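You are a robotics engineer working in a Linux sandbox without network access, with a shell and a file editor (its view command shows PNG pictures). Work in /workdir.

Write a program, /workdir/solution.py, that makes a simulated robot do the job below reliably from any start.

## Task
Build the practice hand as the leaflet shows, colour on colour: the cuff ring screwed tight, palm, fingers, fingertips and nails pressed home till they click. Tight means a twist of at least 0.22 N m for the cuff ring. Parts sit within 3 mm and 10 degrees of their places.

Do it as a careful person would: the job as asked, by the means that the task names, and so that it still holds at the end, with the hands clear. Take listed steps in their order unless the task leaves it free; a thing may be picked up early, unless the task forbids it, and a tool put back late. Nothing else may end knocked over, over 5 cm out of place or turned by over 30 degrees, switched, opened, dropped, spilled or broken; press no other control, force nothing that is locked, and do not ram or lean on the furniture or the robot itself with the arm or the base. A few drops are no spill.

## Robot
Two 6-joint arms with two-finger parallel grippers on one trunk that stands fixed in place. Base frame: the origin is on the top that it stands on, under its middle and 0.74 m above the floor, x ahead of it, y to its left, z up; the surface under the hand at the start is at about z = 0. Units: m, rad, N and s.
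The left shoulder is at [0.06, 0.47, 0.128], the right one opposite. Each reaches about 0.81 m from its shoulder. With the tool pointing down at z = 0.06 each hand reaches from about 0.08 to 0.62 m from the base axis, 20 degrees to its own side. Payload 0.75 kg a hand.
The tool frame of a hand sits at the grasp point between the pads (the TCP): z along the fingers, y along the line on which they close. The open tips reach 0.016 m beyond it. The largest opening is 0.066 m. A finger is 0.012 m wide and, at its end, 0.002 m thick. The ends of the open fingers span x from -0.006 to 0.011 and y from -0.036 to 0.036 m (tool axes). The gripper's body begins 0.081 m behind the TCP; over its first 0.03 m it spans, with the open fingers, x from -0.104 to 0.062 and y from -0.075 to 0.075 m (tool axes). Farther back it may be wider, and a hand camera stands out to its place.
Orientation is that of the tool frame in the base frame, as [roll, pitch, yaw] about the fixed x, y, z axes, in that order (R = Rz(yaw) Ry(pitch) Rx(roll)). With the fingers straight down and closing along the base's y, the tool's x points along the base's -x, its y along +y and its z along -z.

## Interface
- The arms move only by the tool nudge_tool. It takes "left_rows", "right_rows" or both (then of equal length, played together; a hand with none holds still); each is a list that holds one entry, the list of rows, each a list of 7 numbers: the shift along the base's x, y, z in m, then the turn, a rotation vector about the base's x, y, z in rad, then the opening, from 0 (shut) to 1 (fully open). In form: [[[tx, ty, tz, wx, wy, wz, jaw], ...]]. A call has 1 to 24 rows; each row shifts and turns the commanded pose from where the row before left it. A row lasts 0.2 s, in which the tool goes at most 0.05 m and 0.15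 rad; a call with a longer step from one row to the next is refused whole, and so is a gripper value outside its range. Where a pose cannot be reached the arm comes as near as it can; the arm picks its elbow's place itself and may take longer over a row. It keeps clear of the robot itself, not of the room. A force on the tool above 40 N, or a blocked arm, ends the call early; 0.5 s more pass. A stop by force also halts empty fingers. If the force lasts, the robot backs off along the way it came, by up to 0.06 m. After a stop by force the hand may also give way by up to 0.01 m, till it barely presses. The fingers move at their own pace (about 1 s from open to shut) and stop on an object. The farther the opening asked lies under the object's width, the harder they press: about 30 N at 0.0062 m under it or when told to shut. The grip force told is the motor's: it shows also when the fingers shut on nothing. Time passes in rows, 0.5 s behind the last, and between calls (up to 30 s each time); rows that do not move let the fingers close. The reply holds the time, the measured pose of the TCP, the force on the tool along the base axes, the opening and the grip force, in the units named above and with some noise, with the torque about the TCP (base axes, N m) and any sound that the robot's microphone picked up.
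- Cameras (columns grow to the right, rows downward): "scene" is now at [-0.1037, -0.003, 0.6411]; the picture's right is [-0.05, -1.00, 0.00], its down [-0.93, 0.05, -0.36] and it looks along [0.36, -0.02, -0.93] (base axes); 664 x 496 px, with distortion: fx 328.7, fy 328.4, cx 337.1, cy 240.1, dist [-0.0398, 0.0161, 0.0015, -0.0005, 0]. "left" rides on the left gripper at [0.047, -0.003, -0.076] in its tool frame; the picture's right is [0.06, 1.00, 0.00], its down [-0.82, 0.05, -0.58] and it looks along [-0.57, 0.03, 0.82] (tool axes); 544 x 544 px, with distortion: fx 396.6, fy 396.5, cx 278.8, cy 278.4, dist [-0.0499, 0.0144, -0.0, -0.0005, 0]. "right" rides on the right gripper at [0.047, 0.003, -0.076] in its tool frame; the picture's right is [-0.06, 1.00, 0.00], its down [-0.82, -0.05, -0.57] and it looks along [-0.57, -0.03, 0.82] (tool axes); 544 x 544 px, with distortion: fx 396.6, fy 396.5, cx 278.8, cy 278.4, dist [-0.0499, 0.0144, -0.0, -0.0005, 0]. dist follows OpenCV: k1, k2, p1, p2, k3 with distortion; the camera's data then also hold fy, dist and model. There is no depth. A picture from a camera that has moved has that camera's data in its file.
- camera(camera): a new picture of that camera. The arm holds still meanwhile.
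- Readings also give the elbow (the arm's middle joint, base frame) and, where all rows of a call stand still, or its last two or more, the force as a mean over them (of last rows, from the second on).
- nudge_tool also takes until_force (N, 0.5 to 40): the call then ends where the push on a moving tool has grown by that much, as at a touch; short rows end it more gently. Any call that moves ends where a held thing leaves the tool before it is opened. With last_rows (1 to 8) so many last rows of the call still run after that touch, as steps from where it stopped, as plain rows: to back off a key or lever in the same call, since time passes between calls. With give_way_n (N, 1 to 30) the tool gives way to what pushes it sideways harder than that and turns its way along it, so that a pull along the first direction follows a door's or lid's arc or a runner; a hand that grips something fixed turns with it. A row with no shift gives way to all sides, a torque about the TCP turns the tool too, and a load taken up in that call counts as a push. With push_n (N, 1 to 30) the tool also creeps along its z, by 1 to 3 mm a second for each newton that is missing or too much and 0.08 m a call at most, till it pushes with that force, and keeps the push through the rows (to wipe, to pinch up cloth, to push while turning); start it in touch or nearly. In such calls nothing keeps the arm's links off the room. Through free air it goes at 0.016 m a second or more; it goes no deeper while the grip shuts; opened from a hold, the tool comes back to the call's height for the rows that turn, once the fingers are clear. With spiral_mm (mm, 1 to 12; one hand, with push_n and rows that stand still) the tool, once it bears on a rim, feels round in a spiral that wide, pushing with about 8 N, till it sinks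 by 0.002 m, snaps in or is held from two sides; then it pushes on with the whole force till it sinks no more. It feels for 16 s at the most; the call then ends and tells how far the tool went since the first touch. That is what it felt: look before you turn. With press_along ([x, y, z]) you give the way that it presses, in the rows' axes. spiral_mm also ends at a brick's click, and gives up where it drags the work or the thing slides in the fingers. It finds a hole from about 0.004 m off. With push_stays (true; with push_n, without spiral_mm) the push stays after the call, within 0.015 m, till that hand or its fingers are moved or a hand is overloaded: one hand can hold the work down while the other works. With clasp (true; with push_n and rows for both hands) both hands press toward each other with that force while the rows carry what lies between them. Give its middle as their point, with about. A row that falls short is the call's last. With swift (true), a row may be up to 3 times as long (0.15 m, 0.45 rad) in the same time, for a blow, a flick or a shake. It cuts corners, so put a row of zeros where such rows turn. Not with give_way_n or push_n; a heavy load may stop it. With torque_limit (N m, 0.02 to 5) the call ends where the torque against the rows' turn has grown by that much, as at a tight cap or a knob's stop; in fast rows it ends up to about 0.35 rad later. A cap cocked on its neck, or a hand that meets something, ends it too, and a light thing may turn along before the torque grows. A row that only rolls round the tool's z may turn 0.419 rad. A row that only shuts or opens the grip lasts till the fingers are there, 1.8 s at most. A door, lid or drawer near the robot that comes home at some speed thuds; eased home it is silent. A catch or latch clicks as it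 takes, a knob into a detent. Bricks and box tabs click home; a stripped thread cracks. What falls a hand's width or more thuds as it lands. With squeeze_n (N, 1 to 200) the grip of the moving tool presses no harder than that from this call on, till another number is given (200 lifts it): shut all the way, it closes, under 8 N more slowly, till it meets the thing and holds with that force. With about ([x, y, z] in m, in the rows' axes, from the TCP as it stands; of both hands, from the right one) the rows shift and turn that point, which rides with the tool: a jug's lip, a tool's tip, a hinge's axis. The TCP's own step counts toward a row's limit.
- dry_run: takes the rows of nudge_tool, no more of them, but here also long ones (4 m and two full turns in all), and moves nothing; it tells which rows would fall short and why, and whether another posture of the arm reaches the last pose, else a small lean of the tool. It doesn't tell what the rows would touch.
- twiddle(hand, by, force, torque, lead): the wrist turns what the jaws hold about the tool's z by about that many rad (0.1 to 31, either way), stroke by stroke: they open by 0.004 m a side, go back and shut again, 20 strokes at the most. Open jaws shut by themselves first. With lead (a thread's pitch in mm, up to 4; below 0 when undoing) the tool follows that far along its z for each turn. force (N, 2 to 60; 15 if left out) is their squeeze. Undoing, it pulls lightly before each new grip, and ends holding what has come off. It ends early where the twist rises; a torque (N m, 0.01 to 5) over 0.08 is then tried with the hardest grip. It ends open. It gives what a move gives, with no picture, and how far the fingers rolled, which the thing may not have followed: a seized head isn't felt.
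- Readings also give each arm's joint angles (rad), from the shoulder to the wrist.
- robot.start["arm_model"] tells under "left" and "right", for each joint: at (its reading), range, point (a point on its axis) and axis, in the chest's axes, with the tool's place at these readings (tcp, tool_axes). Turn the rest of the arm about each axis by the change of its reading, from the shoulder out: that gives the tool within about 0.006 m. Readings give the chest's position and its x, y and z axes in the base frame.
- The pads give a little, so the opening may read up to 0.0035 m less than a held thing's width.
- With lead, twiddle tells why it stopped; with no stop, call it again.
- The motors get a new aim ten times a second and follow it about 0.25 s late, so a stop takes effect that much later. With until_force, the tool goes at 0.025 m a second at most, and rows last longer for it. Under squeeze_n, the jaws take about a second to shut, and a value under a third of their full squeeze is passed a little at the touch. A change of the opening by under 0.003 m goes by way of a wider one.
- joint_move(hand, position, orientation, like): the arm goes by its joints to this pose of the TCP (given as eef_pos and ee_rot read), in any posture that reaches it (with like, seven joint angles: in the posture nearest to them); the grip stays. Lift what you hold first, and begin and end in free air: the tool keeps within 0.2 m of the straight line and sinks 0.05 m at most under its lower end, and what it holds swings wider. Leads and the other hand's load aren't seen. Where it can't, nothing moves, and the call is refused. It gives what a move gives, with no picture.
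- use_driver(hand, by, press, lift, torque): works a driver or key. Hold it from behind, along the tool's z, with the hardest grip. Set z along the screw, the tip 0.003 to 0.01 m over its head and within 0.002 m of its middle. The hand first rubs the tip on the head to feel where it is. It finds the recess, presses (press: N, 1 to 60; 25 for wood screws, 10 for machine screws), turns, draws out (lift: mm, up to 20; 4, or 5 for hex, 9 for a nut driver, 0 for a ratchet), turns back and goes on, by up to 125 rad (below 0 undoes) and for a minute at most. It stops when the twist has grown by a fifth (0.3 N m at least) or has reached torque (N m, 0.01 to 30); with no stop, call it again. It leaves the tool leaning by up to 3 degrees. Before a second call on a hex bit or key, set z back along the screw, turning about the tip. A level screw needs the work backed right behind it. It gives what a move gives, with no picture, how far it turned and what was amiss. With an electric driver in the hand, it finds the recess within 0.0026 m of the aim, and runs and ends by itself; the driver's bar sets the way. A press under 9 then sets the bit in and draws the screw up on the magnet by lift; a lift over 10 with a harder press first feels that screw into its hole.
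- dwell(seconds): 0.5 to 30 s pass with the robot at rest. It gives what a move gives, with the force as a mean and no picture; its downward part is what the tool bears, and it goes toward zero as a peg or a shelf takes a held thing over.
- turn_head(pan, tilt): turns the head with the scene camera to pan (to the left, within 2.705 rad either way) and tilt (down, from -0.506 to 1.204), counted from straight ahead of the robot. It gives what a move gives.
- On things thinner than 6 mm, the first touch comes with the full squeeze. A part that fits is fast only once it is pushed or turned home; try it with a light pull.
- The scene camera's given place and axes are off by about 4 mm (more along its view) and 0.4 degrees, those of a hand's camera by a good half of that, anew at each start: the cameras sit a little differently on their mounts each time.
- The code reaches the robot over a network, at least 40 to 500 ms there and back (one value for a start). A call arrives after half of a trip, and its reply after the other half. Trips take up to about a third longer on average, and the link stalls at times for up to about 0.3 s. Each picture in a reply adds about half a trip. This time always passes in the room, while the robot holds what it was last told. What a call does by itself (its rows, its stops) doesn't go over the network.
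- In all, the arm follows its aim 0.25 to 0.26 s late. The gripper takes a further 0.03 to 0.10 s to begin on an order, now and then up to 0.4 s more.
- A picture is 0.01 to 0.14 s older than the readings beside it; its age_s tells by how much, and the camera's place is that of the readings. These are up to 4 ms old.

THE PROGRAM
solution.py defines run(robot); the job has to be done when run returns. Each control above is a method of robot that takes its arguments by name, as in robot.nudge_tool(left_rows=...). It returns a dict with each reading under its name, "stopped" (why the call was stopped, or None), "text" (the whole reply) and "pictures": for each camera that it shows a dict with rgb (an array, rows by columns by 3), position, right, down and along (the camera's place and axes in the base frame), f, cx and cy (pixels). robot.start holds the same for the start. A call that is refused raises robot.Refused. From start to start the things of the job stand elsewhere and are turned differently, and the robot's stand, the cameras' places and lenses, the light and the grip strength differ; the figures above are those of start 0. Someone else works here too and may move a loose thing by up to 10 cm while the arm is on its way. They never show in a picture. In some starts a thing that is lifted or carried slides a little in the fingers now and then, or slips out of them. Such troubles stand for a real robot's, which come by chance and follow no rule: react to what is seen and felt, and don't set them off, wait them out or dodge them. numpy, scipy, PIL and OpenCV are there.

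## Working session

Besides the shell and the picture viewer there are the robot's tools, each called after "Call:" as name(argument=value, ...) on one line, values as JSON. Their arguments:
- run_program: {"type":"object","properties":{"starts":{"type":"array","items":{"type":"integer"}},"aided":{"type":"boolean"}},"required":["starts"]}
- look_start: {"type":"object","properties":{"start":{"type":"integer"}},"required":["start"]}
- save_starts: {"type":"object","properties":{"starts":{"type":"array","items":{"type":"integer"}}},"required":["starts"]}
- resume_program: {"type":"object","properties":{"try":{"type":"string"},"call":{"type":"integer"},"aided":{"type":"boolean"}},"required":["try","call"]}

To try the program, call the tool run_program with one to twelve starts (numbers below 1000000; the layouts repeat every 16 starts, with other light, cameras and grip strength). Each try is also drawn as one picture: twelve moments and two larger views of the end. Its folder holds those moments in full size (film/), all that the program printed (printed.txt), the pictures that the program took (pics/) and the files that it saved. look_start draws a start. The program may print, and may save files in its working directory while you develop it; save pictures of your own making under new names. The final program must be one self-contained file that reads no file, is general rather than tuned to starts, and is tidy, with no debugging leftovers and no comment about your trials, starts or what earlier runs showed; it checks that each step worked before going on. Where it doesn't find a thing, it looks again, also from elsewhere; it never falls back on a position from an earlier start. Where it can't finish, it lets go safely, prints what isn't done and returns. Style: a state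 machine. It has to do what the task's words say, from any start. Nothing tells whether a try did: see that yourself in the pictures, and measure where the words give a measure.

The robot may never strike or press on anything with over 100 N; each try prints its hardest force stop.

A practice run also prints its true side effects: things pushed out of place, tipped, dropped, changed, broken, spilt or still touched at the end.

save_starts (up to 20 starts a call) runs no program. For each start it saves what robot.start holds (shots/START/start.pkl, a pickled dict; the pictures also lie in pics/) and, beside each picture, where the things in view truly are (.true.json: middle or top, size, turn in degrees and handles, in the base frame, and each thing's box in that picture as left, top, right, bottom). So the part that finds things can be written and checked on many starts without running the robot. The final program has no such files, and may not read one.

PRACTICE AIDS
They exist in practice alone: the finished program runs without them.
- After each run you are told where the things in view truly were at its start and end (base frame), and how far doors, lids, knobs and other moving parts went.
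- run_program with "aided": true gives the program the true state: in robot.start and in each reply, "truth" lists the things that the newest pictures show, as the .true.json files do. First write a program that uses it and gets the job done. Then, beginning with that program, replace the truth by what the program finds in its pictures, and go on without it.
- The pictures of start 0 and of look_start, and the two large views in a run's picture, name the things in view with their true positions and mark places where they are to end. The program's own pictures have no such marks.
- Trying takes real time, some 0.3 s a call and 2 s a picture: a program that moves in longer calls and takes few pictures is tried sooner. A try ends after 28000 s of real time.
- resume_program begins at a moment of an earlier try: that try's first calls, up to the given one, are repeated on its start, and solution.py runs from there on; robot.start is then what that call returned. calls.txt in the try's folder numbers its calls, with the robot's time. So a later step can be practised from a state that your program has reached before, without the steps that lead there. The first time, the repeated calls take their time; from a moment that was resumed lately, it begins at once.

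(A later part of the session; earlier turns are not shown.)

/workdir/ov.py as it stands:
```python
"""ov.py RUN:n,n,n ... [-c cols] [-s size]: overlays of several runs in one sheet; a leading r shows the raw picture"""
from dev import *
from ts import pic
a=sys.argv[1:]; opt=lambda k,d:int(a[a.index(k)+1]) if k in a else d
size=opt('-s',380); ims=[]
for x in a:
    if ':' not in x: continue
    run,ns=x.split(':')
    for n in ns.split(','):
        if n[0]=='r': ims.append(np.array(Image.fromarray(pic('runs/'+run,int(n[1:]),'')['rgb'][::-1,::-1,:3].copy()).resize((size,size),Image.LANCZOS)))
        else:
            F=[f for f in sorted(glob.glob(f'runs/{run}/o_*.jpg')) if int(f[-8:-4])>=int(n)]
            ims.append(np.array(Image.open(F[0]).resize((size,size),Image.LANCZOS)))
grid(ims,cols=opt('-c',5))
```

Call:
run_program(starts=[16,17,19,21,23,25,27,29], aided=true)

```text
start 16: the program ran to its end; ended at 1391 s after 788 calls; force stops 0; side effects: none; picture: runs/040_start16/film.png
truly, at the start (base frame, m): practice hand base middle [0.161, -0.006, 0.019], turned 76.0 degrees; wrist piece middle [0.105, 0.125, 0.025], turned 120.0 degrees; cuff ring middle [0.31, -0.044, 0.008], turned 93.0 degrees; palm piece middle [0.065, -0.289, 0.055], turned -166.0 degrees; red-banded finger middle [0.054, 0.218, 0.019], turned 170.0 degrees; red-banded fingertip middle [0.148, 0.193, 0.018], turned -58.0 degrees; red nail tip middle [0.229, -0.234, 0.03], turned -88.0 degrees; yellow-banded finger middle [0.263, 0.134, 0.035], turned 67.0 degrees; yellow-banded fingertip middle [0.199, 0.234, 0.03], turned -155.0 degrees; yellow nail tip middle [0.232, -0.33, 0.03], turned -88.0 degrees; green-banded finger middle [0.35, 0.019,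 0.027], turned 103.0 degrees; green-banded fingertip middle [0.348, 0.207, 0.022], turned 138.0 degrees; green nail tip middle [0.228, -0.186, 0.03], turned -88.0 degrees; blue-banded finger middle [0.374, 0.389, 0.026], turned 104.0 degrees; blue-banded fingertip middle [0.351, 0.058, 0.021], turned 96.0 degrees; blue nail tip middle [0.226, -0.138, 0.03], turned -88.0 degrees
truly, at the end (base frame, m): practice hand base middle [0.163, 0.0, 0.019], turned 18.0 degrees; wrist piece middle [0.163, 0.0, 0.05], turned 18.0 degrees; cuff ring middle [0.163, 0.0, 0.026], turned -102.0 degrees; palm piece middle [0.148, -0.004, 0.117], turned 18.0 degrees; red-banded finger middle [0.098, -0.021, 0.131], turned 17.0 degrees; red-banded fingertip middle [0.095, -0.022, 0.159], turned 21.0 degrees; red nail tip middle [0.098, -0.027, 0.172], turned 19.0 degrees; yellow-banded finger middle [0.128, -0.011, 0.183], turned 18.0 degrees; yellow-banded fingertip middle [0.126, -0.012, 0.219], turned 17.0 degrees; yellow nail tip middle [0.129, -0.017, 0.234], turned 17.0 degrees; green-banded finger middle [0.153, -0.003, 0.189], turned 18.0 degrees; green-banded fingertip middle [0.152, -0.004, 0.229], turned 14.0 degrees; green nail tip middle [0.154, -0.009, 0.247], turned 13.0 degrees; blue-banded finger middle [0.177, 0.004, 0.184], turned 17.0 degrees; blue-banded fingertip middle [0.178, 0.005, 0.221], turned 17.0 degrees; blue nail tip middle [0.179, -0.001, 0.237], turned 16.0 degrees
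 seated 18 owed 0 tight True {'the purple nail': 2, 'the blue nail': 1, 'clearing the hands': 28} 788 calls 1757 s

start 17: the program ran to its end; ended at 1081 s after 735 calls; force stops 0; side effects: none; picture: runs/040_start17/film.png
truly, at the start (base frame, m): practice hand base middle [0.25, 0.002, 0.019], turned -44.0 degrees; wrist piece middle [0.019, 0.181, 0.025], turned 35.0 degrees; cuff ring middle [0.078, -0.312, 0.008], turned -67.0 degrees; palm piece middle [0.351, -0.262, 0.055], turned -95.0 degrees; red-banded finger middle [0.37, 0.191, 0.019], turned -16.0 degrees; red-banded fingertip middle [0.165, 0.119, 0.018], turned -79.0 degrees; red nail tip middle [0.162, -0.278, 0.03], turned -93.0 degrees; yellow-banded finger middle [0.06, 0.295, 0.025], turned 18.0 degrees; yellow-banded fingertip middle [0.365, -0.074, 0.02], turned 157.0 degrees; yellow nail tip middle [0.157, -0.374, 0.03], turned -93.0 degrees; green-banded finger middle [0.089, 0.23, 0.027], turned 77.0 degrees; green-banded fingertip middle [0.33, 0.389, 0.022], turned 131.0 degrees; green nail tip middle [0.165, -0.23, 0.03], turned -93.0 degrees; blue-banded finger middle [0.362, 0.3, 0.026], turned 88.0 degrees; blue-banded fingertip middle [0.102, 0.03, 0.021], turned 52.0 degrees; blue nail tip middle [0.168, -0.182, 0.03], turned -93.0 degrees
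truly, at the end (base frame, m): practice hand base middle [0.25, -0.002, 0.019], turned 41.0 degrees; wrist piece middle [0.251, -0.002, 0.05], turned 41.0 degrees; cuff ring middle [0.25, -0.002, 0.026], turned 40.0 degrees; palm piece middle [0.238, -0.011, 0.117], turned 40.0 degrees; red-banded finger middle [0.199, -0.046, 0.131], turned 40.0 degrees; red-banded fingertip middle [0.197, -0.048, 0.159], turned 39.0 degrees; red nail tip middle [0.201, -0.053, 0.172], turned 41.0 degrees; yellow-banded finger middle [0.223, -0.026, 0.183], turned 39.0 degrees; yellow-banded fingertip middle [0.221, -0.027, 0.219], turned 41.0 degrees; yellow nail tip middle [0.156, -0.377, 0.03], turned -92.0 degrees; green-banded finger middle [0.242, -0.009, 0.189], turned 40.0 degrees; green-banded fingertip middle [0.242, -0.01, 0.229], turned 40.0 degrees; green nail tip middle [0.246, -0.014, 0.246], turned 40.0 degrees; blue-banded finger middle [0.261, 0.007, 0.184], turned 41.0 degrees; blue-banded fingertip middle [0.262, 0.008, 0.221], turned 40.0 degrees; blue nail tip middle [0.266, 0.004, 0.239], turned 39.0 degrees
 seated 17 owed 0 tight True {'the ring': 1, 'the yellow nail': 15, 'clearing the hands': 28} 735 calls 1489 s

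start 19: the program ran to its end; ended at 600 s after 394 calls; force stops 12, the hardest at 55 N; side effects: none; picture: runs/040_start19/film.png
truly, at the start (base frame, m): practice hand base middle [0.272, 0.008, 0.019], turned -141.0 degrees; wrist piece middle [0.145, 0.127, 0.025], turned 6.0 degrees; cuff ring middle [0.156, -0.235, 0.008], turned 127.0 degrees; palm piece middle [0.228, -0.476, 0.055], turned 117.0 degrees; red-banded finger middle [0.469, 0.326, 0.019], turned -142.0 degrees; red-banded fingertip middle [0.354, 0.22, 0.018], turned 85.0 degrees; red nail tip middle [0.229, -0.23, 0.03], turned -90.0 degrees; yellow-banded finger middle [0.019, 0.294, 0.025], turned -117.0 degrees; yellow-banded fingertip middle [-0.004, 0.186, 0.02], turned 48.0 degrees; yellow nail tip middle [0.23, -0.326, 0.03], turned -90.0 degrees; green-banded finger middle [0.339, 0.259, 0.009], turned 83.0 degrees; green-banded fingertip middle [0.106, 0.256, 0.022], turned 88.0 degrees; green nail tip middle [0.23, -0.182, 0.03], turned -90.0 degrees; blue-banded finger middle [0.362, 0.408, 0.026], turned -139.0 degrees; blue-banded fingertip middle [0.283, 0.421, 0.021], turned -31.0 degrees; blue nail tip middle [0.23, -0.134, 0.03], turned -90.0 degrees
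truly, at the end (base frame, m): practice hand base middle [0.273, 0.007, 0.019], turned -89.0 degrees; wrist piece middle [0.272, 0.007, 0.051], turned -88.0 degrees; cuff ring middle [0.151, -0.222, 0.008], turned 127.0 degrees; palm piece middle [0.228, -0.476, 0.055], turned 117.0 degrees; red-banded finger middle [0.469, 0.326, 0.019], turned -142.0 degrees; red-banded fingertip middle [0.354, 0.22, 0.018], turned 85.0 degrees; red nail tip middle [0.229, -0.23, 0.03], turned -90.0 degrees; yellow-banded finger middle [0.019, 0.294, 0.025], turned -117.0 degrees; yellow-banded fingertip middle [-0.004, 0.186, 0.02], turned 48.0 degrees; yellow nail tip middle [0.23, -0.326, 0.03], turned -90.0 degrees; green-banded finger middle [0.339, 0.259, 0.009], turned 83.0 degrees; green-banded fingertip middle [0.106, 0.256, 0.022], turned 88.0 degrees; green nail tip middle [0.23, -0.182, 0.03], turned -90.0 degrees; blue-banded finger middle [0.362, 0.408, 0.026], turned -139.0 degrees; blue-banded fingertip middle [0.283, 0.421, 0.021], turned -31.0 degrees; blue nail tip middle [0.23, -0.134, 0.03], turned -90.0 degrees
 seated 1 owed 0 tight False {'the ring': 14, 'clearing the hands': 28} 394 calls 739 s

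start 21: the program ran to its end; ended at 1107 s after 726 calls; force stops 0; side effects: none; picture: runs/040_start21/film.png
truly, at the start (base frame, m): practice hand base middle [0.136, 0.022, 0.019], turned 178.0 degrees; wrist piece middle [0.053, -0.121, 0.025], turned 52.0 degrees; cuff ring middle [0.026, -0.284, 0.008], turned -57.0 degrees; palm piece middle [0.336, -0.271, 0.055], turned -82.0 degrees; red-banded finger middle [0.108, 0.216, 0.019], turned -59.0 degrees; red-banded fingertip middle [0.286, -0.074, 0.018], turned -18.0 degrees; red nail tip middle [0.187, -0.235, 0.03], turned -90.0 degrees; yellow-banded finger middle [0.382, 0.058, 0.025], turned 143.0 degrees; yellow-banded fingertip middle [0.376, 0.213, 0.02], turned 166.0 degrees; yellow nail tip middle [0.187, -0.331, 0.03], turned -90.0 degrees; green-banded finger middle [0.179, 0.418, 0.027], turned -124.0 degrees; green-banded fingertip middle [0.257, 0.198, 0.032], turned -41.0 degrees; green nail tip middle [0.187, -0.187, 0.03], turned -90.0 degrees; blue-banded finger middle [0.127, -0.08, 0.026], turned -23.0 degrees; blue-banded fingertip middle [0.193, 0.151, 0.03], turned 141.0 degrees; blue nail tip middle [0.187, -0.139, 0.03], turned -90.0 degrees
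truly, at the end (base frame, m): practice hand base middle [0.14, 0.025, 0.019], turned 34.0 degrees; wrist piece middle [0.14, 0.025, 0.05], turned 34.0 degrees; cuff ring middle [0.14, 0.025, 0.026], turned -50.0 degrees; palm piece middle [0.126, 0.017, 0.117], turned 35.0 degrees; red-banded finger middle [0.083, -0.014, 0.131], turned 35.0 degrees; red-banded fingertip middle [0.081, -0.015, 0.159], turned 35.0 degrees; red nail tip middle [0.085, -0.02, 0.172], turned 36.0 degrees; yellow-banded finger middle [0.11, 0.004, 0.183], turned 34.0 degrees; yellow-banded fingertip middle [0.108, 0.003, 0.219], turned 34.0 degrees; yellow nail tip middle [0.111, -0.001, 0.234], turned 37.0 degrees; green-banded finger middle [0.131, 0.019, 0.189], turned 35.0 degrees; green-banded fingertip middle [0.13, 0.019, 0.229], turned 35.0 degrees; green nail tip middle [0.133, 0.013, 0.246], turned 35.0 degrees; blue-banded finger middle [0.151, 0.033, 0.184], turned 35.0 degrees; blue-banded fingertip middle [0.152, 0.034, 0.221], turned 34.0 degrees; blue nail tip middle [0.155, 0.029, 0.237], turned 34.0 degrees
 seated 18 owed 0 tight True {'clearing the hands': 28} 726 calls 1548 s

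start 23: the program ran to its end; ended at 1518 s after 1000 calls; force stops 0; side effects: none; picture: runs/040_start23/film.png
truly, at the start (base frame, m): practice hand base middle [0.17, 0.015, 0.019], turned -103.0 degrees; wrist piece middle [0.089, 0.23, 0.025], turned -47.0 degrees; cuff ring middle [0.077, -0.324, 0.008], turned -176.0 degrees; palm piece middle [0.384, -0.288, 0.065], turned -103.0 degrees; red-banded finger middle [0.386, 0.089, 0.019], turned -110.0 degrees; red-banded fingertip middle [0.402, 0.192, 0.018], turned -19.0 degrees; red nail tip middle [0.301, -0.268, 0.03], turned -80.0 degrees; yellow-banded finger middle [0.088, 0.15, 0.025], turned 56.0 degrees; yellow-banded fingertip middle [0.031, -0.069, 0.02], turned 37.0 degrees; yellow nail tip middle [0.319, -0.362, 0.03], turned -80.0 degrees; green-banded finger middle [0.057, 0.335, 0.027], turned 59.0 degrees; green-banded fingertip middle [0.33, 0.106, 0.022], turned 163.0 degrees; green nail tip middle [0.293, -0.221, 0.03], turned -80.0 degrees; blue-banded finger middle [0.283, -0.02, 0.026], turned -26.0 degrees; blue-banded fingertip middle [0.37, -0.039, 0.021], turned 165.0 degrees; blue nail tip middle [0.285, -0.173, 0.03], turned -80.0 degrees
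truly, at the end (base frame, m): practice hand base middle [0.165, 0.012, 0.019], turned 13.0 degrees; wrist piece middle [0.164, 0.012, 0.05], turned 13.0 degrees; cuff ring middle [0.165, 0.012, 0.026], turned -55.0 degrees; palm piece middle [0.149, 0.009, 0.117], turned 12.0 degrees; red-banded finger middle [0.098, -0.003, 0.131], turned 13.0 degrees; red-banded fingertip middle [0.095, -0.004, 0.159], turned 10.0 degrees; red nail tip middle [0.144, -0.395, 0.003], turned 153.0 degrees; yellow-banded finger middle [0.129, 0.004, 0.183], turned 12.0 degrees; yellow-banded fingertip middle [0.127, 0.003, 0.219], turned 12.0 degrees; yellow nail tip middle [0.128, -0.002, 0.236], turned 13.0 degrees; green-banded finger middle [0.154, 0.009, 0.189], turned 13.0 degrees; green-banded fingertip middle [0.153, 0.009, 0.229], turned 13.0 degrees; green nail tip middle [0.155, 0.003, 0.247], turned 14.0 degrees; blue-banded finger middle [0.178, 0.015, 0.184], turned 13.0 degrees; blue-banded fingertip middle [0.18, 0.015, 0.221], turned 11.0 degrees; blue nail tip middle [0.181, 0.009, 0.237], turned 13.0 degrees
 seated 17 owed 0 tight True {'the ring': 1, 'the palm': 2, 'the green finger': 1, 'the green nail': 1, 'the red nail': 16, 'clearing the hands': 28} 1000 calls 1966 s

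start 25: the program ran to its end; ended at 1614 s after 941 calls; force stops 0; side effects: none; picture: runs/040_start25/film.png
truly, at the start (base frame, m): practice hand base middle [0.195, -0.003, 0.019], turned 180.0 degrees; wrist piece middle [0.34, -0.045, 0.025], turned -81.0 degrees; cuff ring middle [0.091, -0.22, 0.008], turned -178.0 degrees; palm piece middle [0.321, -0.241, 0.055], turned 39.0 degrees; red-banded finger middle [0.358, 0.074, 0.019], turned 80.0 degrees; red-banded fingertip middle [0.437, 0.331, 0.018], turned -159.0 degrees; red nail tip middle [0.203, -0.23, 0.03], turned -81.0 degrees; yellow-banded finger middle [0.325, 0.234, 0.025], turned -90.0 degrees; yellow-banded fingertip middle [0.335, 0.392, 0.02], turned -135.0 degrees; yellow nail tip middle [0.217, -0.325, 0.03], turned -81.0 degrees; green-banded finger middle [0.003, 0.111, 0.027], turned -86.0 degrees; green-banded fingertip middle [0.153, 0.129, 0.022], turned -80.0 degrees; green nail tip middle [0.196, -0.183, 0.03], turned -81.0 degrees; blue-banded finger middle [0.127, 0.288, 0.026], turned 88.0 degrees; blue-banded fingertip middle [0.215, 0.357, 0.03], turned 145.0 degrees; blue nail tip middle [0.189, -0.135, 0.03], turned -81.0 degrees
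truly, at the end (base frame, m): practice hand base middle [0.115, 0.039, 0.019], turned -44.0 degrees; wrist piece middle [0.115, 0.039, 0.05], turned -44.0 degrees; cuff ring middle [0.115, 0.039, 0.026], turned 34.0 degrees; palm piece middle [0.068, -0.14, 0.055], turned -30.0 degrees; red-banded finger middle [0.358, 0.074, 0.019], turned 80.0 degrees; red-banded fingertip middle [0.437, 0.331, 0.018], turned -159.0 degrees; red nail tip middle [0.203, -0.23, 0.03], turned -81.0 degrees; yellow-banded finger middle [0.325, 0.234, 0.025], turned -90.0 degrees; yellow-banded fingertip middle [0.335, 0.392, 0.02], turned -135.0 degrees; yellow nail tip middle [0.217, -0.325, 0.03], turned -81.0 degrees; green-banded finger middle [0.003, 0.111, 0.027], turned -86.0 degrees; green-banded fingertip middle [0.153, 0.129, 0.022], turned -80.0 degrees; green nail tip middle [0.196, -0.183, 0.03], turned -81.0 degrees; blue-banded finger middle [0.127, 0.288, 0.026], turned 88.0 degrees; blue-banded fingertip middle [0.215, 0.357, 0.03], turned 145.0 degrees; blue nail tip middle [0.189, -0.135, 0.03], turned -81.0 degrees
 seated 2 owed 0 tight True {'the ring': 1, 'the palm': 14, 'clearing the hands': 28} 941 calls 1985 s

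start 27: the program ran to its end; ended at 1312 s after 919 calls; force stops 0; side effects: none; picture: runs/040_start27/film.png
truly, at the start (base frame, m): practice hand base middle [0.21, -0.086, 0.019], turned -89.0 degrees; wrist piece middle [0.084, 0.143, 0.025], turned 101.0 degrees; cuff ring middle [0.111, -0.294, 0.008], turned -179.0 degrees; palm piece middle [0.406, -0.345, 0.013], turned -137.0 degrees; red-banded finger middle [0.322, -0.143, 0.019], turned -125.0 degrees; red-banded fingertip middle [0.421, 0.235, 0.018], turned 45.0 degrees; red nail tip middle [0.244, -0.317, 0.03], turned -93.0 degrees; yellow-banded finger middle [0.414, 0.294, 0.025], turned -93.0 degrees; yellow-banded fingertip middle [0.367, 0.04, 0.02], turned 71.0 degrees; yellow nail tip middle [0.239, -0.413, 0.03], turned -93.0 degrees; green-banded finger middle [0.153, 0.019, 0.027], turned 98.0 degrees; green-banded fingertip middle [0.177, 0.116, 0.032], turned 38.0 degrees; green nail tip middle [0.247, -0.269, 0.03], turned -93.0 degrees; blue-banded finger middle [0.287, 0.31, 0.036], turned -164.0 degrees; blue-banded fingertip middle [0.089, -0.027, 0.021], turned 5.0 degrees; blue nail tip middle [0.25, -0.221, 0.03], turned -93.0 degrees
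truly, at the end (base frame, m): practice hand base middle [0.213, -0.066, 0.019], turned -63.0 degrees; wrist piece middle [0.213, -0.066, 0.05], turned -63.0 degrees; cuff ring middle [0.213, -0.066, 0.026], turned -163.0 degrees; palm piece middle [0.207, -0.051, 0.117], turned -62.0 degrees; red-banded finger middle [0.181, -0.005, 0.131], turned -62.0 degrees; red-banded fingertip middle [0.18, -0.003, 0.159], turned -62.0 degrees; red nail tip middle [0.174, -0.006, 0.173], turned -64.0 degrees; yellow-banded finger middle [0.196, -0.034, 0.183], turned -62.0 degrees; yellow-banded fingertip middle [0.195, -0.032, 0.219], turned -62.0 degrees; yellow nail tip middle [0.19, -0.034, 0.234], turned -63.0 degrees; green-banded finger middle [0.208, -0.056, 0.189], turned -63.0 degrees; green-banded fingertip middle [0.208, -0.056, 0.229], turned -63.0 degrees; green nail tip middle [0.202, -0.058, 0.246], turned -65.0 degrees; blue-banded finger middle [0.22, -0.079, 0.184], turned -62.0 degrees; blue-banded fingertip middle [0.22, -0.08, 0.221], turned -61.0 degrees; blue nail tip middle [0.215, -0.082, 0.237], turned -63.0 degrees
 seated 18 owed 0 tight True {'the blue finger': 4.0, 'the purple tip': 3, 'clearing the hands': 28} 919 calls 1758 s

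start 29: the program ran to its end; ended at 2299 s after 1401 calls; force stops 0; side effects: hand thumb tip is still touched; picture: runs/040_start29/film.png
truly, at the start (base frame, m): practice hand base middle [0.224, 0.016, 0.019], turned 167.0 degrees; wrist piece middle [0.269, 0.457, 0.025], turned -34.0 degrees; cuff ring middle [-0.007, -0.17, 0.008], turned 152.0 degrees; palm piece middle [0.25, -0.321, 0.065], turned -169.0 degrees; red-banded finger middle [0.145, 0.13, 0.019], turned 134.0 degrees; red-banded fingertip middle [0.18, 0.247, 0.028], turned -180.0 degrees; red nail tip middle [0.173, -0.242, 0.03], turned -95.0 degrees; yellow-banded finger middle [0.186, 0.368, 0.035], turned 95.0 degrees; yellow-banded fingertip middle [0.001, 0.327, 0.02], turned 51.0 degrees; yellow nail tip middle [0.164, -0.338, 0.03], turned -95.0 degrees; green-banded finger middle [0.212, 0.303, 0.037], turned -73.0 degrees; green-banded fingertip middle [-0.006, 0.259, 0.022], turned -28.0 degrees; green nail tip middle [0.178, -0.195, 0.03], turned -95.0 degrees; blue-banded finger middle [0.065, 0.088, 0.026], turned -31.0 degrees; blue-banded fingertip middle [0.069, 0.037, 0.021], turned 76.0 degrees; blue nail tip middle [0.182, -0.147, 0.03], turned -95.0 degrees
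truly, at the end (base frame, m): practice hand base middle [0.186, 0.029, 0.019], turned 66.0 degrees; wrist piece middle [0.186, 0.029, 0.05], turned 65.0 degrees; cuff ring middle [0.186, 0.029, 0.026], turned -174.0 degrees; palm piece middle [0.178, 0.015, 0.117], turned 66.0 degrees; red-banded finger middle [0.158, -0.033, 0.131], turned 65.0 degrees; red-banded fingertip middle [0.156, -0.036, 0.173], turned 66.0 degrees; red nail tip middle [0.173, -0.242, 0.03], turned -95.0 degrees; yellow-banded finger middle [0.171, -0.004, 0.183], turned 66.0 degrees; yellow-banded fingertip middle [0.17, -0.006, 0.219], turned 64.0 degrees; yellow nail tip middle [0.164, -0.338, 0.03], turned -95.0 degrees; green-banded finger middle [0.181, 0.019, 0.189], turned 64.0 degrees; green-banded fingertip middle [0.181, 0.019, 0.229], turned 61.0 degrees; green nail tip middle [0.178, -0.195, 0.03], turned -95.0 degrees; blue-banded finger middle [0.192, 0.042, 0.184], turned 66.0 degrees; blue-banded fingertip middle [0.192, 0.043, 0.221], turned 63.0 degrees; blue nail tip middle [0.182, -0.147, 0.03], turned -95.0 degrees
stopped seated 12 owed 0 tight True {'the base': 3, 'the ring': 1, 'the green finger': 2, 'the blue finger': 2, 'the red tip': 2, 'the blue tip': 2, 'the yellow tip': 1, 'the green tip': 2} 1401 calls 2943 s
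```

```bash
cd /workdir; python3 lg.py 040_start19 60 200 -v | cut -c1-160 | head -90
```

```text
  look 61 r ok |green nail m0.81 n75 d[3.8,-0.4,0.2,-0.4,0,-1.3]
  look 64 r ok |blue nail m0.68 n77 d[-6.2,-4.5,0.6,0,-0.3,0.6]
  look 66 r ok |purple nail m0.71 n74 d[-1.9,0.2,0.3,0.3,-0.4,-0.4]
  look 68 r ok |yellow nail m0.60 n81 d[0.6,-0.2,-0.1,0.4,0.3,-0.4]
    run missing [] bad [('red finger',[-7.4,1.9,-0.5],0,0)]
#71 CHOOSE finding the parts
#71 TURN_BASE finding the parts
  look 73 l ok |base m0.86 n450 d[0.8,-1.3,-0.6,-0.2,0.1,0.1]
  look 75 l ok |base m0.86 n502 d[0.4,-0.4,-0.1,0,0,0]
    settle 78 [0.4,0.2,0.3]
    grip 79 w48.6 f27
    roll 80 True by -64 q6 -31 Tz -0.87 F [1,0,6] z 31.7
  look 85 l ok |base m0.91 n449 d[1.6,-1.1,-0.5,0,0,-14.1]
    move_base left [ 1.26  2.29  0.04 -0.08 -0.19 14.54] [('base',[0.273,0.007,0.019],-96,0,[0,0.038])]
#85 CHOOSE the base
#85 TURN_BASE the base
  look 87 l ok |base m0.91 n450 d[1.3,0.4,0,-0.1,0,0]
  look 89 l ok |base m0.91 n503 d[0.2,-0.4,0,0,0,0]
    settle 92 [0.7,-0.3,0.5]
    grip 93 w48.7 f27
    roll 94 True by -19 q6 -9 Tz -0.97 F [1,2,8] z 31.8
  look 99 l ok |base m0.94 n459 d[0.4,-1.2,0.1,0,0,-12]
    move_base left [-0.24  1.39 -0.01 -0.21 -0.28 11.92] [('base',[0.273,0.007,0.019],-93,0,[0,0.038])]
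#99 CHOOSE the base
#99 TURN_BASE the base
  look 101 l ok |base m0.91 n449 d[0,-0.2,-0.1,0,0,0]
  look 103 l ok |base m0.92 n498 d[0.1,-0.6,0.1,0,0,0]
    settle 109 [0.9,0.5,0.3]
    grip 110 w48.6 f27
    roll 111 True by -16 q6 -8 Tz -0.55 F [0,4,6] z 31.9
  look 116 l ok |base m0.93 n456 d[0.6,-1.4,0,0,0,-7.5]
    move_base left [ 0.33  1.3  -0.01 -0.29 -0.32  7.5 ] [('base',[0.273,0.007,0.019],-89,0,[0,0.038])]
#116 CHOOSE the base
#116 APPROACH the wrist l 0.3 L12 b180
  look 119 l ok |wrist m0.82 n266 d[-0.6,-0.1,-0.1,0.1,0,0]
  look 119 l ok |wrist m0.82 n267 d[0,0,0,0,0,0]
#119 GRASP the wrist
  look 121 l ok |wrist m0.82 n330 d[0,0.3,-0.2,0,0,0]
    settle 124 [0.6,-0.5,0.2]
    grip 125 w32.8 f27
  look 128 l ok |wrist m0.89 n325 d[-0.1,0.1,-0.1,0.1,-0.1,0]
    lift True in hand [0.5,-0.1,-0.6,0.1,0.1,0.1] w32.8
#128 CARRY the wrist l 0.3 L12 b180
  look 131 l ok |wrist m0.85 n321 d[0,0,0,0,0,0]
  look 131 l ok |wrist m0.85 n321 d[0,0,0,0,0,0] |base m0.88 n230 d[0.3,0,-0.1,-0.2,-0.1,0.6]
#131 PUT the wrist
  look 133 l ok |wrist m0.85 n324 d[0,0,0,0,0,0]
  look 133 l ok |wrist m0.85 n323 d[0,0,0,0,0,0] |base m0.81 n235 d[0,-0.6,0,0,0,0.1]
    settle 135 [0.3,-0.1,-0.4]
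    lower 138 off [-0.1,-0.1,0.9,0.1,-0.2,0.1] F [3,-5,9] w32.8
    push 139 off [-0.1,-0.1,0.9,0.1,-0.2,0.1] F [2,-3,10] w32.8 lag [-0.3,1.4,0.6,-0.1,-0.4,-0.2]
    press 139 off [-0.1,-0.1,0.9,0.1,-0.2,0.1] F [2,-3,10] w32.8
#139 LET_GO the wrist
  look 144 l ok |wrist m0.86 n311 d[0.2,-0.1,0,-0.6,-0.2,0]
    let_go TRUE wrist [0,-1,0,1] tilt 0
#144 CHOOSE the wrist
#144 APPROACH the ring r 5.8 L0 b50
  look 149 r ok |ring m0.77 n326 d[-0.4,0.6,-1.1,0.1,-0.1,-0.1]
  look 149 r ok |ring m0.76 n330 d[0,0,-0.1,0,-0.1,-0.1]
#149 GRASP the ring
  look 151 r ok |ring m0.77 n408 d[0.2,0.6,-0.7,0,0,0]
    settle 157 [0.5,1.6,4.2]
   [158 nudge_tool] stopped in row 1 (right hand): the force on the tool passed its limit at 40 N (the readings are from after the stop); RESET
the ring: the right arm was stopped: stopped in row 1 (right hand): the force on the tool passed its limit at 40 N (the readings are from after the stop)
#158 RECOVER the ring
#161 SURVEY the ring
    run missing [] bad [('base',[-5.6,0.5,-6.1],1,0),('red finger',[-7.5,1,-0.5],0,0)]
#163 CHOOSE the ring
#163 APPROACH the ring r 5.9 L0 b290
  look 166 r ok |ring m0.78 n329 d[-0.4,2.7,-0.5,0,-0.1,0.1]
  look 166 r ok |ring m0.78 n328 d[0,0,-0.1,0,0,-0.2]
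#166 GRASP the ring
  look 168 r ok |ring m0.76 n404 d[0.7,0.3,-0.4,0,0,-0.1]
    settle 174 [1.7,1.1,4.5]
the ring: the ring is not where it was
#174 RECOVER the ring
#177 SURVEY the ring
  look 182 r ok |ring m0.61 n315 d[-0.7,0.2,-0.4,0,0.1,-0.1]
    run missing [] bad [('base',[-5.6,0.7,-6.1],1,0),('red finger',[-7.6,1.3,-0.5],0,0)]
#182 CHOOSE the ring
#182 APPROACH the ring r 6.2 L0 b210
  look 185 r ok |ring m0.75 n330 d[0.9,-0.7,-0.3,-0.1,0,0.1]
  look 185 r ok |ring m0.76 n329 d[0,0,0,0,0,-0.1]
#185 GRASP the ring
  look 187 r ok |ring m0.62 n405 d[0.1,-0.1,-0.3,0,0,-0.1]
   [193 nudge_tool] stopped in row 1 (right hand): the force on the tool passed its limit at 40 N (the readings are from after the stop); RESET
the ring: the right arm was stopped: stopped in row 1 (right hand): the force on the tool passed its limit at 40 N (the readings are from after the stop)
#193 RECOVER the ring
#196 SURVEY the ring
    run missing [] bad [('base',[-5.6,0.7,-6.1],1,0),('red finger',[-7.6,1.3,-0.5],0,0)]
```

```bash
cd /workdir; python3 ov.py 040_start19:149,151,168,187,r151,r187 -c 3 -s 500; grep -n "APPROACH the ring\|settle" runs/040_start19/log.txt | sed -n 5,40p
```

```text
88:    settle 135 [0.3, -0.1, -0.4]
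96:#144 APPROACH the ring r 5.8 L0 b50
101:    settle 157 [0.5, 1.6, 4.2]
108:#163 APPROACH the ring r 5.9 L0 b290
113:    settle 174 [1.7, 1.1, 4.5]
120:#182 APPROACH the ring r 6.2 L0 b210
131:#199 APPROACH the ring r 6.0 L0 b130
136:    settle 210 [0.3, 0.2, 4.4]
143:#216 APPROACH the ring r 6.0 L0 b350
148:    settle 227 [0.4, 0.6, 4.8]
155:#233 APPROACH the ring r 6.2 L0 b90
166:#249 APPROACH the ring r 6.2 L0 b170
177:#267 APPROACH the ring r 6.8 L0 b20
182:    settle 278 [0.3, 1.4, 5.0]
189:#284 APPROACH the ring r 6.8 L0 b320
194:    settle 295 [1.4, 1.2, 4.9]
201:#302 APPROACH the ring r 7.0 L0 b240
212:#321 APPROACH the ring r 7.5 L0 b270
223:#337 APPROACH the ring r 8.2 L0 b70
228:    settle 348 [-0.1, 0.6, 4.8]
235:#354 APPROACH the ring r 8.1 L0 b150
240:    settle 366 [0.2, 1.1, 5.0]
247:#373 APPROACH the ring r 8.3 L0 b190
252:    settle 385 [-0.2, 1.4, 5.1]
```

View /workdir/v/m.png

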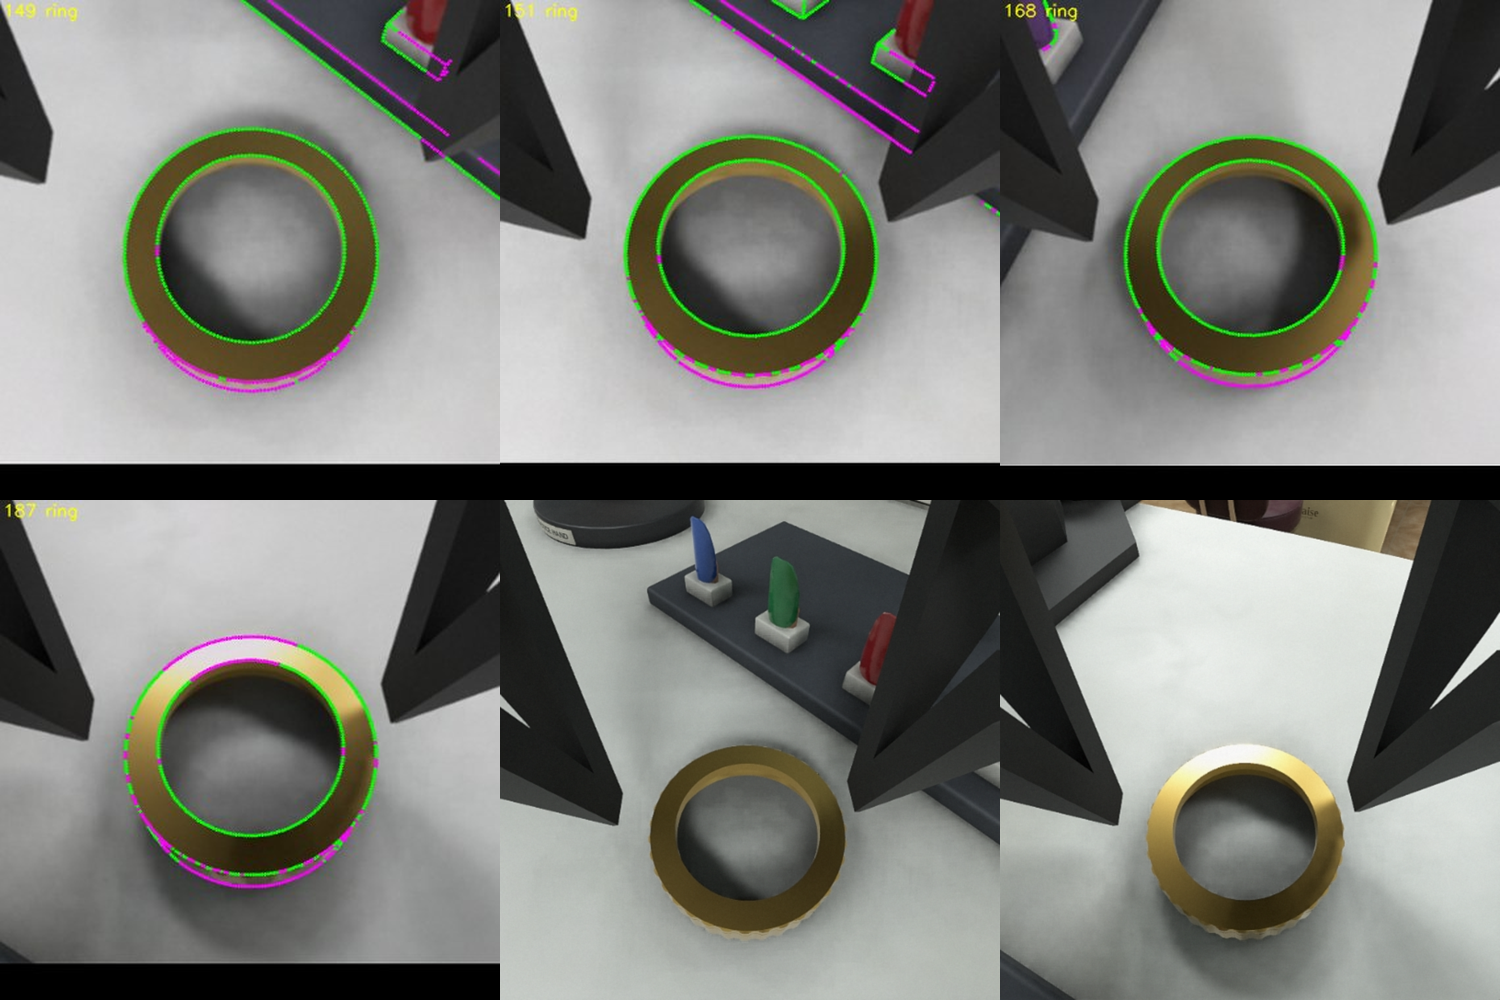

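```bash
cd /workdir; cat src/e_world.py; head -30 runs/040_start19/log.txt | cut -c1-200
```

```text
# ---------------------------------------------------------------- what is where

# Spreads of a pose: three of its place, three of its turn.
STANDING = np.array([0.006, 0.006, 0.0002, 0.15 * DEG, 0.15 * DEG, 4 * DEG])
LYING = np.array([0.006, 0.006, 0.0012, 5 * DEG, 5 * DEG, 5 * DEG])
SEATED = np.array([0.0002, 0.0002, 0.0002, 0.3 * DEG, 0.3 * DEG, 1.5 * DEG])
UNCLICKED = np.array([0.0004, 0.0004, 0.0015, 2 * DEG, 2 * DEG, 2 * DEG])
CAMERA_ERROR = np.array([0.0001] * 3 + [0.05 * DEG] * 3)
GOOD_MATCH = 0.5
STEPS = [["wrist"], ["ring"], ["palm"]] + [[f"{colour} {kind}" for colour in COLOURS] for kind in ("finger", "tip", "nail")]
PARTS = [name for step in STEPS for name in step]
CLICKING = PARTS[2:]


@lru_cache(None)
def shape_of(name, covered=()):
    colour, _, kind = name.rpartition(" ")
    if kind == "leaflet":
        return leaflet_shape()
    if kind == "board":
        return board_shape(colour == "nail")
    if colour:
        return dict(finger=finger_shape, tip=tip_shape, nail=nail_shape)[kind](colour, covered)
    return dict(base=base_shape, wrist=wrist_shape, ring=ring_shape, palm=palm_shape)[kind](covered)


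def seat_of(name):
    """The part that this one goes on, and its pose there."""
    colour, _, kind = name.rpartition(" ")
    if kind == "wrist":
        return "base", pose([0, 0, DIM["base"][3] * MM])
    if kind == "ring":
        return "base", pose([0, 0, 0.019])
    if kind == "palm":
        return "wrist", pose(np.array([-0.65, 0, DIM["wrist"][8] + 0.25]) * MM)
    if kind == "finger":
        x, z, _ = DIM[colour + " stub"]
        return "palm", pose(np.array([x, 0, z + 0.2]) * MM)
    if kind == "tip":
        x, z = DIM[colour + " finger"][2:]
        return colour + " finger", pose(np.array([x, 0, z]) * MM)
    _, _, z, _, _, y = DIM[colour + " tip"]
    return colour + " tip", pose(np.array([0, -y, z]) * MM)


def slot_of(k):
    """The pose of a nail in one of the board's slots."""
    pitch, row, top = DIM["nail board"]
    return pose(np.array([(k - 2) * pitch, row, top]) * MM)


class Thing(Body):
    def __init__(self, name, T=None, on=None):
        super().__init__(shape_of(name), T, on)
        self.name = name
        self.colour, _, self.kind = name.rpartition(" ")

    @staticmethod
    def sway():
        return np.eye(6)

    @property
    def least_match(self):
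        """The jaws shade what they hold, and a board has few clear edges."""
        return 0.42 if isinstance(self.on, Arm) else dict(board=0.33, base=0.6).get(self.kind, GOOD_MATCH)

    def shows(self, view, bodies):
        """Whether the last fit has found it. The gloss on a nail blurs its edges, so there its colour counts too."""
        hue = 0.4 * coverage(view, bodies, self, PAINT[self.colour]) if self.kind == "nail" else 0
        return self.seen >= 8 and self.match + hue >= self.least_match


class Head:
    """The scene camera. T is its true pose, as far as the things found with the hands' cameras tell."""

    def __init__(self, robot):
        self.robot, self.T = robot, camera_pose(robot.start["pictures"]["scene"])

    @property
    def place(self):
        return self.T

    def picture(self):
        return View(self.robot.camera(camera="scene")["pictures"]["scene"], self, np.eye(4))


class World:
    """The things found so far. The arms also keep clear of strangers (posts where something stands that is not
    known yet) and of ghosts (the places on the hand of parts that have gone missing from there)."""

    def __init__(self, robot):
        self.robot, self.belief, self.ears, self.things, self.strangers = robot, Belief(), Ears(), {}, []
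        self.arms, self.head = [Arm(robot, side, self.belief, self.ears) for side in ("left", "right")], Head(robot)
        self.table, self.base_home, self.ghosts = None, None, {}

    def __getitem__(self, name):
        return self.things[name]

    def put(self, name, T, spread, on=None):
        thing = self.things.setdefault(name, Thing(name))
        thing.T, thing.on = T, on
        self.ghosts.pop(name, None)
        self.belief.reset(thing, spread)
        self.dress()
        return thing

    def forget(self, thing):
        self.ghosts.update({other.name: blocks_of(other.shape, other.place) for other in self.riders(thing)
                            if thing.name in PARTS and self.is_seated(thing.name)})
        for other in self.riders(thing):
            del self.things[other.name]
            self.belief.drop(other)
        self.dress()

    def riders(self, thing):
        """The thing and all that is on it."""
        return [other for other in self.things.values() if thing in other.chain()]

    def dress(self):
        """Leaves out of each shape the pegs and tabs that are hidden in another thing."""
        for thing in self.things.values():
            hidden = [other.name for other in self.things.values() if other.on is thing]
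            thing.shape = shape_of(thing.name, tuple(hidden + ["tab"] * (thing.kind == "nail" and isinstance(thing.on, Thing))))

    def is_seated(self, name):
        return name in self.things and getattr(self[name].on, "name", None) == seat_of(name)[0]

    @property
    def clicks_owed(self):
        """How many of the parts that have been put on are not clicked home, by what was heard."""
        return sum(map(self.is_seated, CLICKING)) - self.ears.holding

    def is_fast(self, thing):
        """Whether the thing is part of the hand and nothing of that has been heard to come loose."""
        return thing.name in PARTS and self.is_seated(thing.name) and self.is_seated("palm") and self.clicks_owed <= 0

    def find_jaws(self, arm):
        """Measures where the camera sits between the jaws."""
        view = arm.picture()
        fit(view, [arm.jaws], [arm, arm.jaws], covariance([1e-6] * 6 + [0.002] * 3 + [0.004] * 3), (14, 10, 6, 4, 3, 2))
        if arm.jaws.match > 0.3:
            arm.eye = inv(arm.jaws.T) @ arm.eye
        arm.jaws.T, arm.jaws.mute = np.eye(4), True

    def in_sight(self, view, farthest=0.45):
        seen = []
        for thing in self.things.values():
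            x = carry(inv(view.T), thing.middle)
            radius = norm(thing.shape.high - thing.shape.low) / 2
            if np.abs(x[:2]).max() < radius + 0.72 * x[2] + 0.02 and norm(x) < farthest + radius:
                seen.append(thing)
        return seen

    def backdrop(self, view, leave_out=()):
        """What the view shows, as bodies that only hide others."""
        bodies = [thing for thing in self.in_sight(view) if thing not in leave_out] + [view.carrier.jaws]
        for body in bodies:
            body.mute = True
        return bodies

    def look(self, view, subjects=(), alone=False):
        """Learns from a hand's picture, or alone from the subjects and what is joined to them.
        False, with nothing learnt, if a subject does not show as it should."""
        arm, bodies, roots = view.carrier, self.backdrop(view), [subject.chain()[-1] for subject in subjects]
        things = [thing for thing in bodies[:-1] if not alone or thing.chain()[-1] in roots]
        if any(subject not in things for subject in subjects):
            return False
        loose = list(dict.fromkeys([arm] + [link for thing in things for link in thing.chain()]))
        G = self.belief.map(loose)
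        prior = G @ self.belief.P @ G.T + covariance(np.r_[CAMERA_ERROR, np.full(len(G) - 6, 1e-5)])
        starts = [thing.T for thing in loose]
        for subject in subjects:
            subject.mute = False
        left = line_up(view, bodies, loose, prior, subjects)
        reach = min(2.5 * max((blur(view, loose, left, subject) for subject in subjects), default=0), 24)
        if reach > 9:
            _, left = fit(view, bodies, loose, prior, (reach, 0.7 * reach, 0.5 * reach), starts)
        for thing in things:
            in_other_hand = isinstance(thing.chain()[-1], Arm) and thing.chain()[-1] is not arm
            thing.mute = thing not in subjects and (
                thing.kind == "leaflet" or in_other_hand or blur(view, loose, left, thing) > 7)
        fit(view, bodies, loose, prior, (8, 5, 3), starts)
        for thing in things:
            thing.mute = thing not in subjects and thing.match < GOOD_MATCH
        step, posterior = fit(view, bodies, loose, prior, (2.5, 2), starts)
        shows = [subject.shows(view, bodies) for subject in subjects]
        for thing, T in zip(loose, starts):
            thing.T = T
        if not all(shows):
            return False
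        self.belief.learn(G, prior, step, posterior)
        return True

    def doubt(self, thing, other):
        """The things that carry these two, their covariance, and how the one's origin moves against the other."""
        loose = list(dict.fromkeys(thing.chain() + other.chain()))
        G = self.belief.map(loose)
        moved = np.array([[(t in thing.chain()) - (t in other.chain())] for t in loose])
        return G, G @ self.belief.P @ G.T + 1e-12 * np.eye(len(G)), sway_of(loose, thing.place[None, :3, 3], moved)[0]

    def touch(self, thing, other, error, spread):
        """Learns from a touch that the thing is lower against the other than thought, by so much."""
        G, prior, J = self.doubt(thing, other)
        gain = prior @ J[2] / (J[2] @ prior @ J[2] + spread ** 2)
        self.belief.learn(G, prior, -gain * error, prior - np.outer(gain, J[2] @ prior))


def pixel_sway(view, loose, thing, point):
    """How a point of the thing moves in the picture as the loose things do."""
    uv = view.project(np.r_[[point], point + 1e-4 * np.eye(3)])
    moved = np.array([[(other in thing.chain()) - (k == 0)] for k, other in enumerate(loose)])
    return (uv[1:] - uv[0]).T / 1e-4 @ sway_of(loose, point[None], moved)[0, :3]


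def widest(J, prior):
    return np.sqrt(np.linalg.eigvalsh(J @ prior @ J.T)[-1])


def blur(view, loose, prior, thing):
    """By how many pixels the ends of the thing may be off."""
    ends = carry(thing.place, thing.shape.middle + np.outer((-0.4, 0.4), thing.shape.high - thing.shape.low))
    return max(widest(pixel_sway(view, loose, thing, end), prior) for end in ends)


def line_up(view, bodies, loose, prior, subjects):
    """A first, coarse step: each subject that may be far off is slid onto its colours. Gives the doubt left."""
    starts, step = [thing.T for thing in loose], np.zeros(len(prior))
    for subject in subjects:
        J = pixel_sway(view, loose, subject, subject.middle)
        if widest(J, prior) > 3.5:
            shift, score = slide(view, bodies, [subject], int(min(3 * widest(J, prior) + 4, 90)))
            if score > 0.35:
                gain = prior @ J.T @ np.linalg.inv(J @ prior @ J.T + 2.0 ** 2 * np.eye(2))
                step, prior = step + gain @ shift, prior - gain @ J @ prior
                for k, thing in enumerate(loose):
                    thing.T = nudged(starts[k], step[6 * k:6 * k + 6])
    return prior
#0 READY finding the parts 
#4 SURVEY finding the parts 
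  look 9 l ok |base m0.77 n359 d[1.3, -7.5, 2.0, -0.9, -1.0, 3.8]
  RESPIN 9 base [  -0.02   -0.03    0.03    0.07   -0.03 -143.76]
  look 9 l ok |base m0.80 n359 d[-0.0, -0.1, -0.0, 0.0, -0.0, -0.0]
  look 12 r ok |base m0.85 n348 d[-0.7, 7.3, -9.9, -0.6, -2.3, 0.8]
  recognise 16 [0.28 0.42 0.02] 0.021 ('blue tip', 1.03, 1) 1.3s
  look 16 l ok |blue tip m0.82 n180 d[-0.1, 0.1, -0.6, -0.2, -0.2, -0.5]
  look 19 l ok |blue tip m0.70 n246 d[-1.6, -2.1, -0.5, 0.6, -0.9, -3.6]
  recognise 21 [0.36 0.41 0.02] 0.023 ('blue finger', 1.01, 0) 1.2s
  look 21 l ok |blue finger m0.79 n198 d[0.1, 0.2, 0.3, -0.0, 0.2, 0.4]
  recognise 23 [0.46 0.33 0.02] 0.024 ('red finger', 1.03, 0) 1.3s
  look 23 l ok |red finger m0.79 n197 d[-0.1, 0.0, 0.1, -0.1, -0.0, 0.7]
  recognise 25 [0.32 0.26 0.02] 0.027 ('green finger', 1.12, 91) 1.2s
  look 25 l ok |green finger m0.85 n199 d[0.0, -0.0, -0.0, -0.1, -0.0, 0.0]
  recognise 27 [0.35 0.22 0.02] 0.023 ('red tip', 1.04, 0) 1.2s
  look 27 l ok |red tip m0.81 n189 d[0.0, 0.0, 0.1, -0.1, 0.0, 0.1]
  look 29 l ok |red tip m0.80 n236 d[1.2, 0.1, 0.6, -0.2, -0.0, 0.2]
  recognise 31 [0.18 0.24 0.02] 0.021 ('purple tip', 0.9, 0) 1.4s
  look 31 l ok |purple tip m0.79 n147 d[5.7, -1.8, 8.6, -0.0, -0.0, 0.4]
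  look 34 l ok |purple tip m0.79 n208 d[0.6, 0.1, 0.0, 0.1, 0.1, -1.2]
  recognise 36 [0.1  0.25 0.02] 0.022 ('green tip', 1.04, 1) 1.2s
  look 36 l ok |green tip m0.81 n225 d[-0.0, 0.0, 0.4, 0.1, -0.0, 0.2]
  look 38 l ok |green tip m0.81 n229 d[0.3, 0.1, 0.0, -0.0, -0.0, -0.6]
  recognise 40 [0.04 0.22 0.02] 0.017 ('purple finger', 0.97, 0) 0.8s
  look 40 l ok |purple finger m0.75 n170 d[-0.1, 0.0, 0.1, -0.0, -0.0, -0.2]
  recognise 42 [-0.01  0.19  0.02] 0.022 ('yellow tip', 0.93, 0) 1.7s
  look 42 l ok |yellow tip m0.75 n202 d[0.4, 0.0, -0.3, 0.1, 0.0, -0.2]
  look 44 l ok |yellow tip m0.84 n188 d[-1.0, 0.1, -0.9, 0.2, -0.0, -1.3]
  recognise 46 [0.01 0.29 0.02] 0.025 ('yellow finger', 0.98, 0) 1.7s
```

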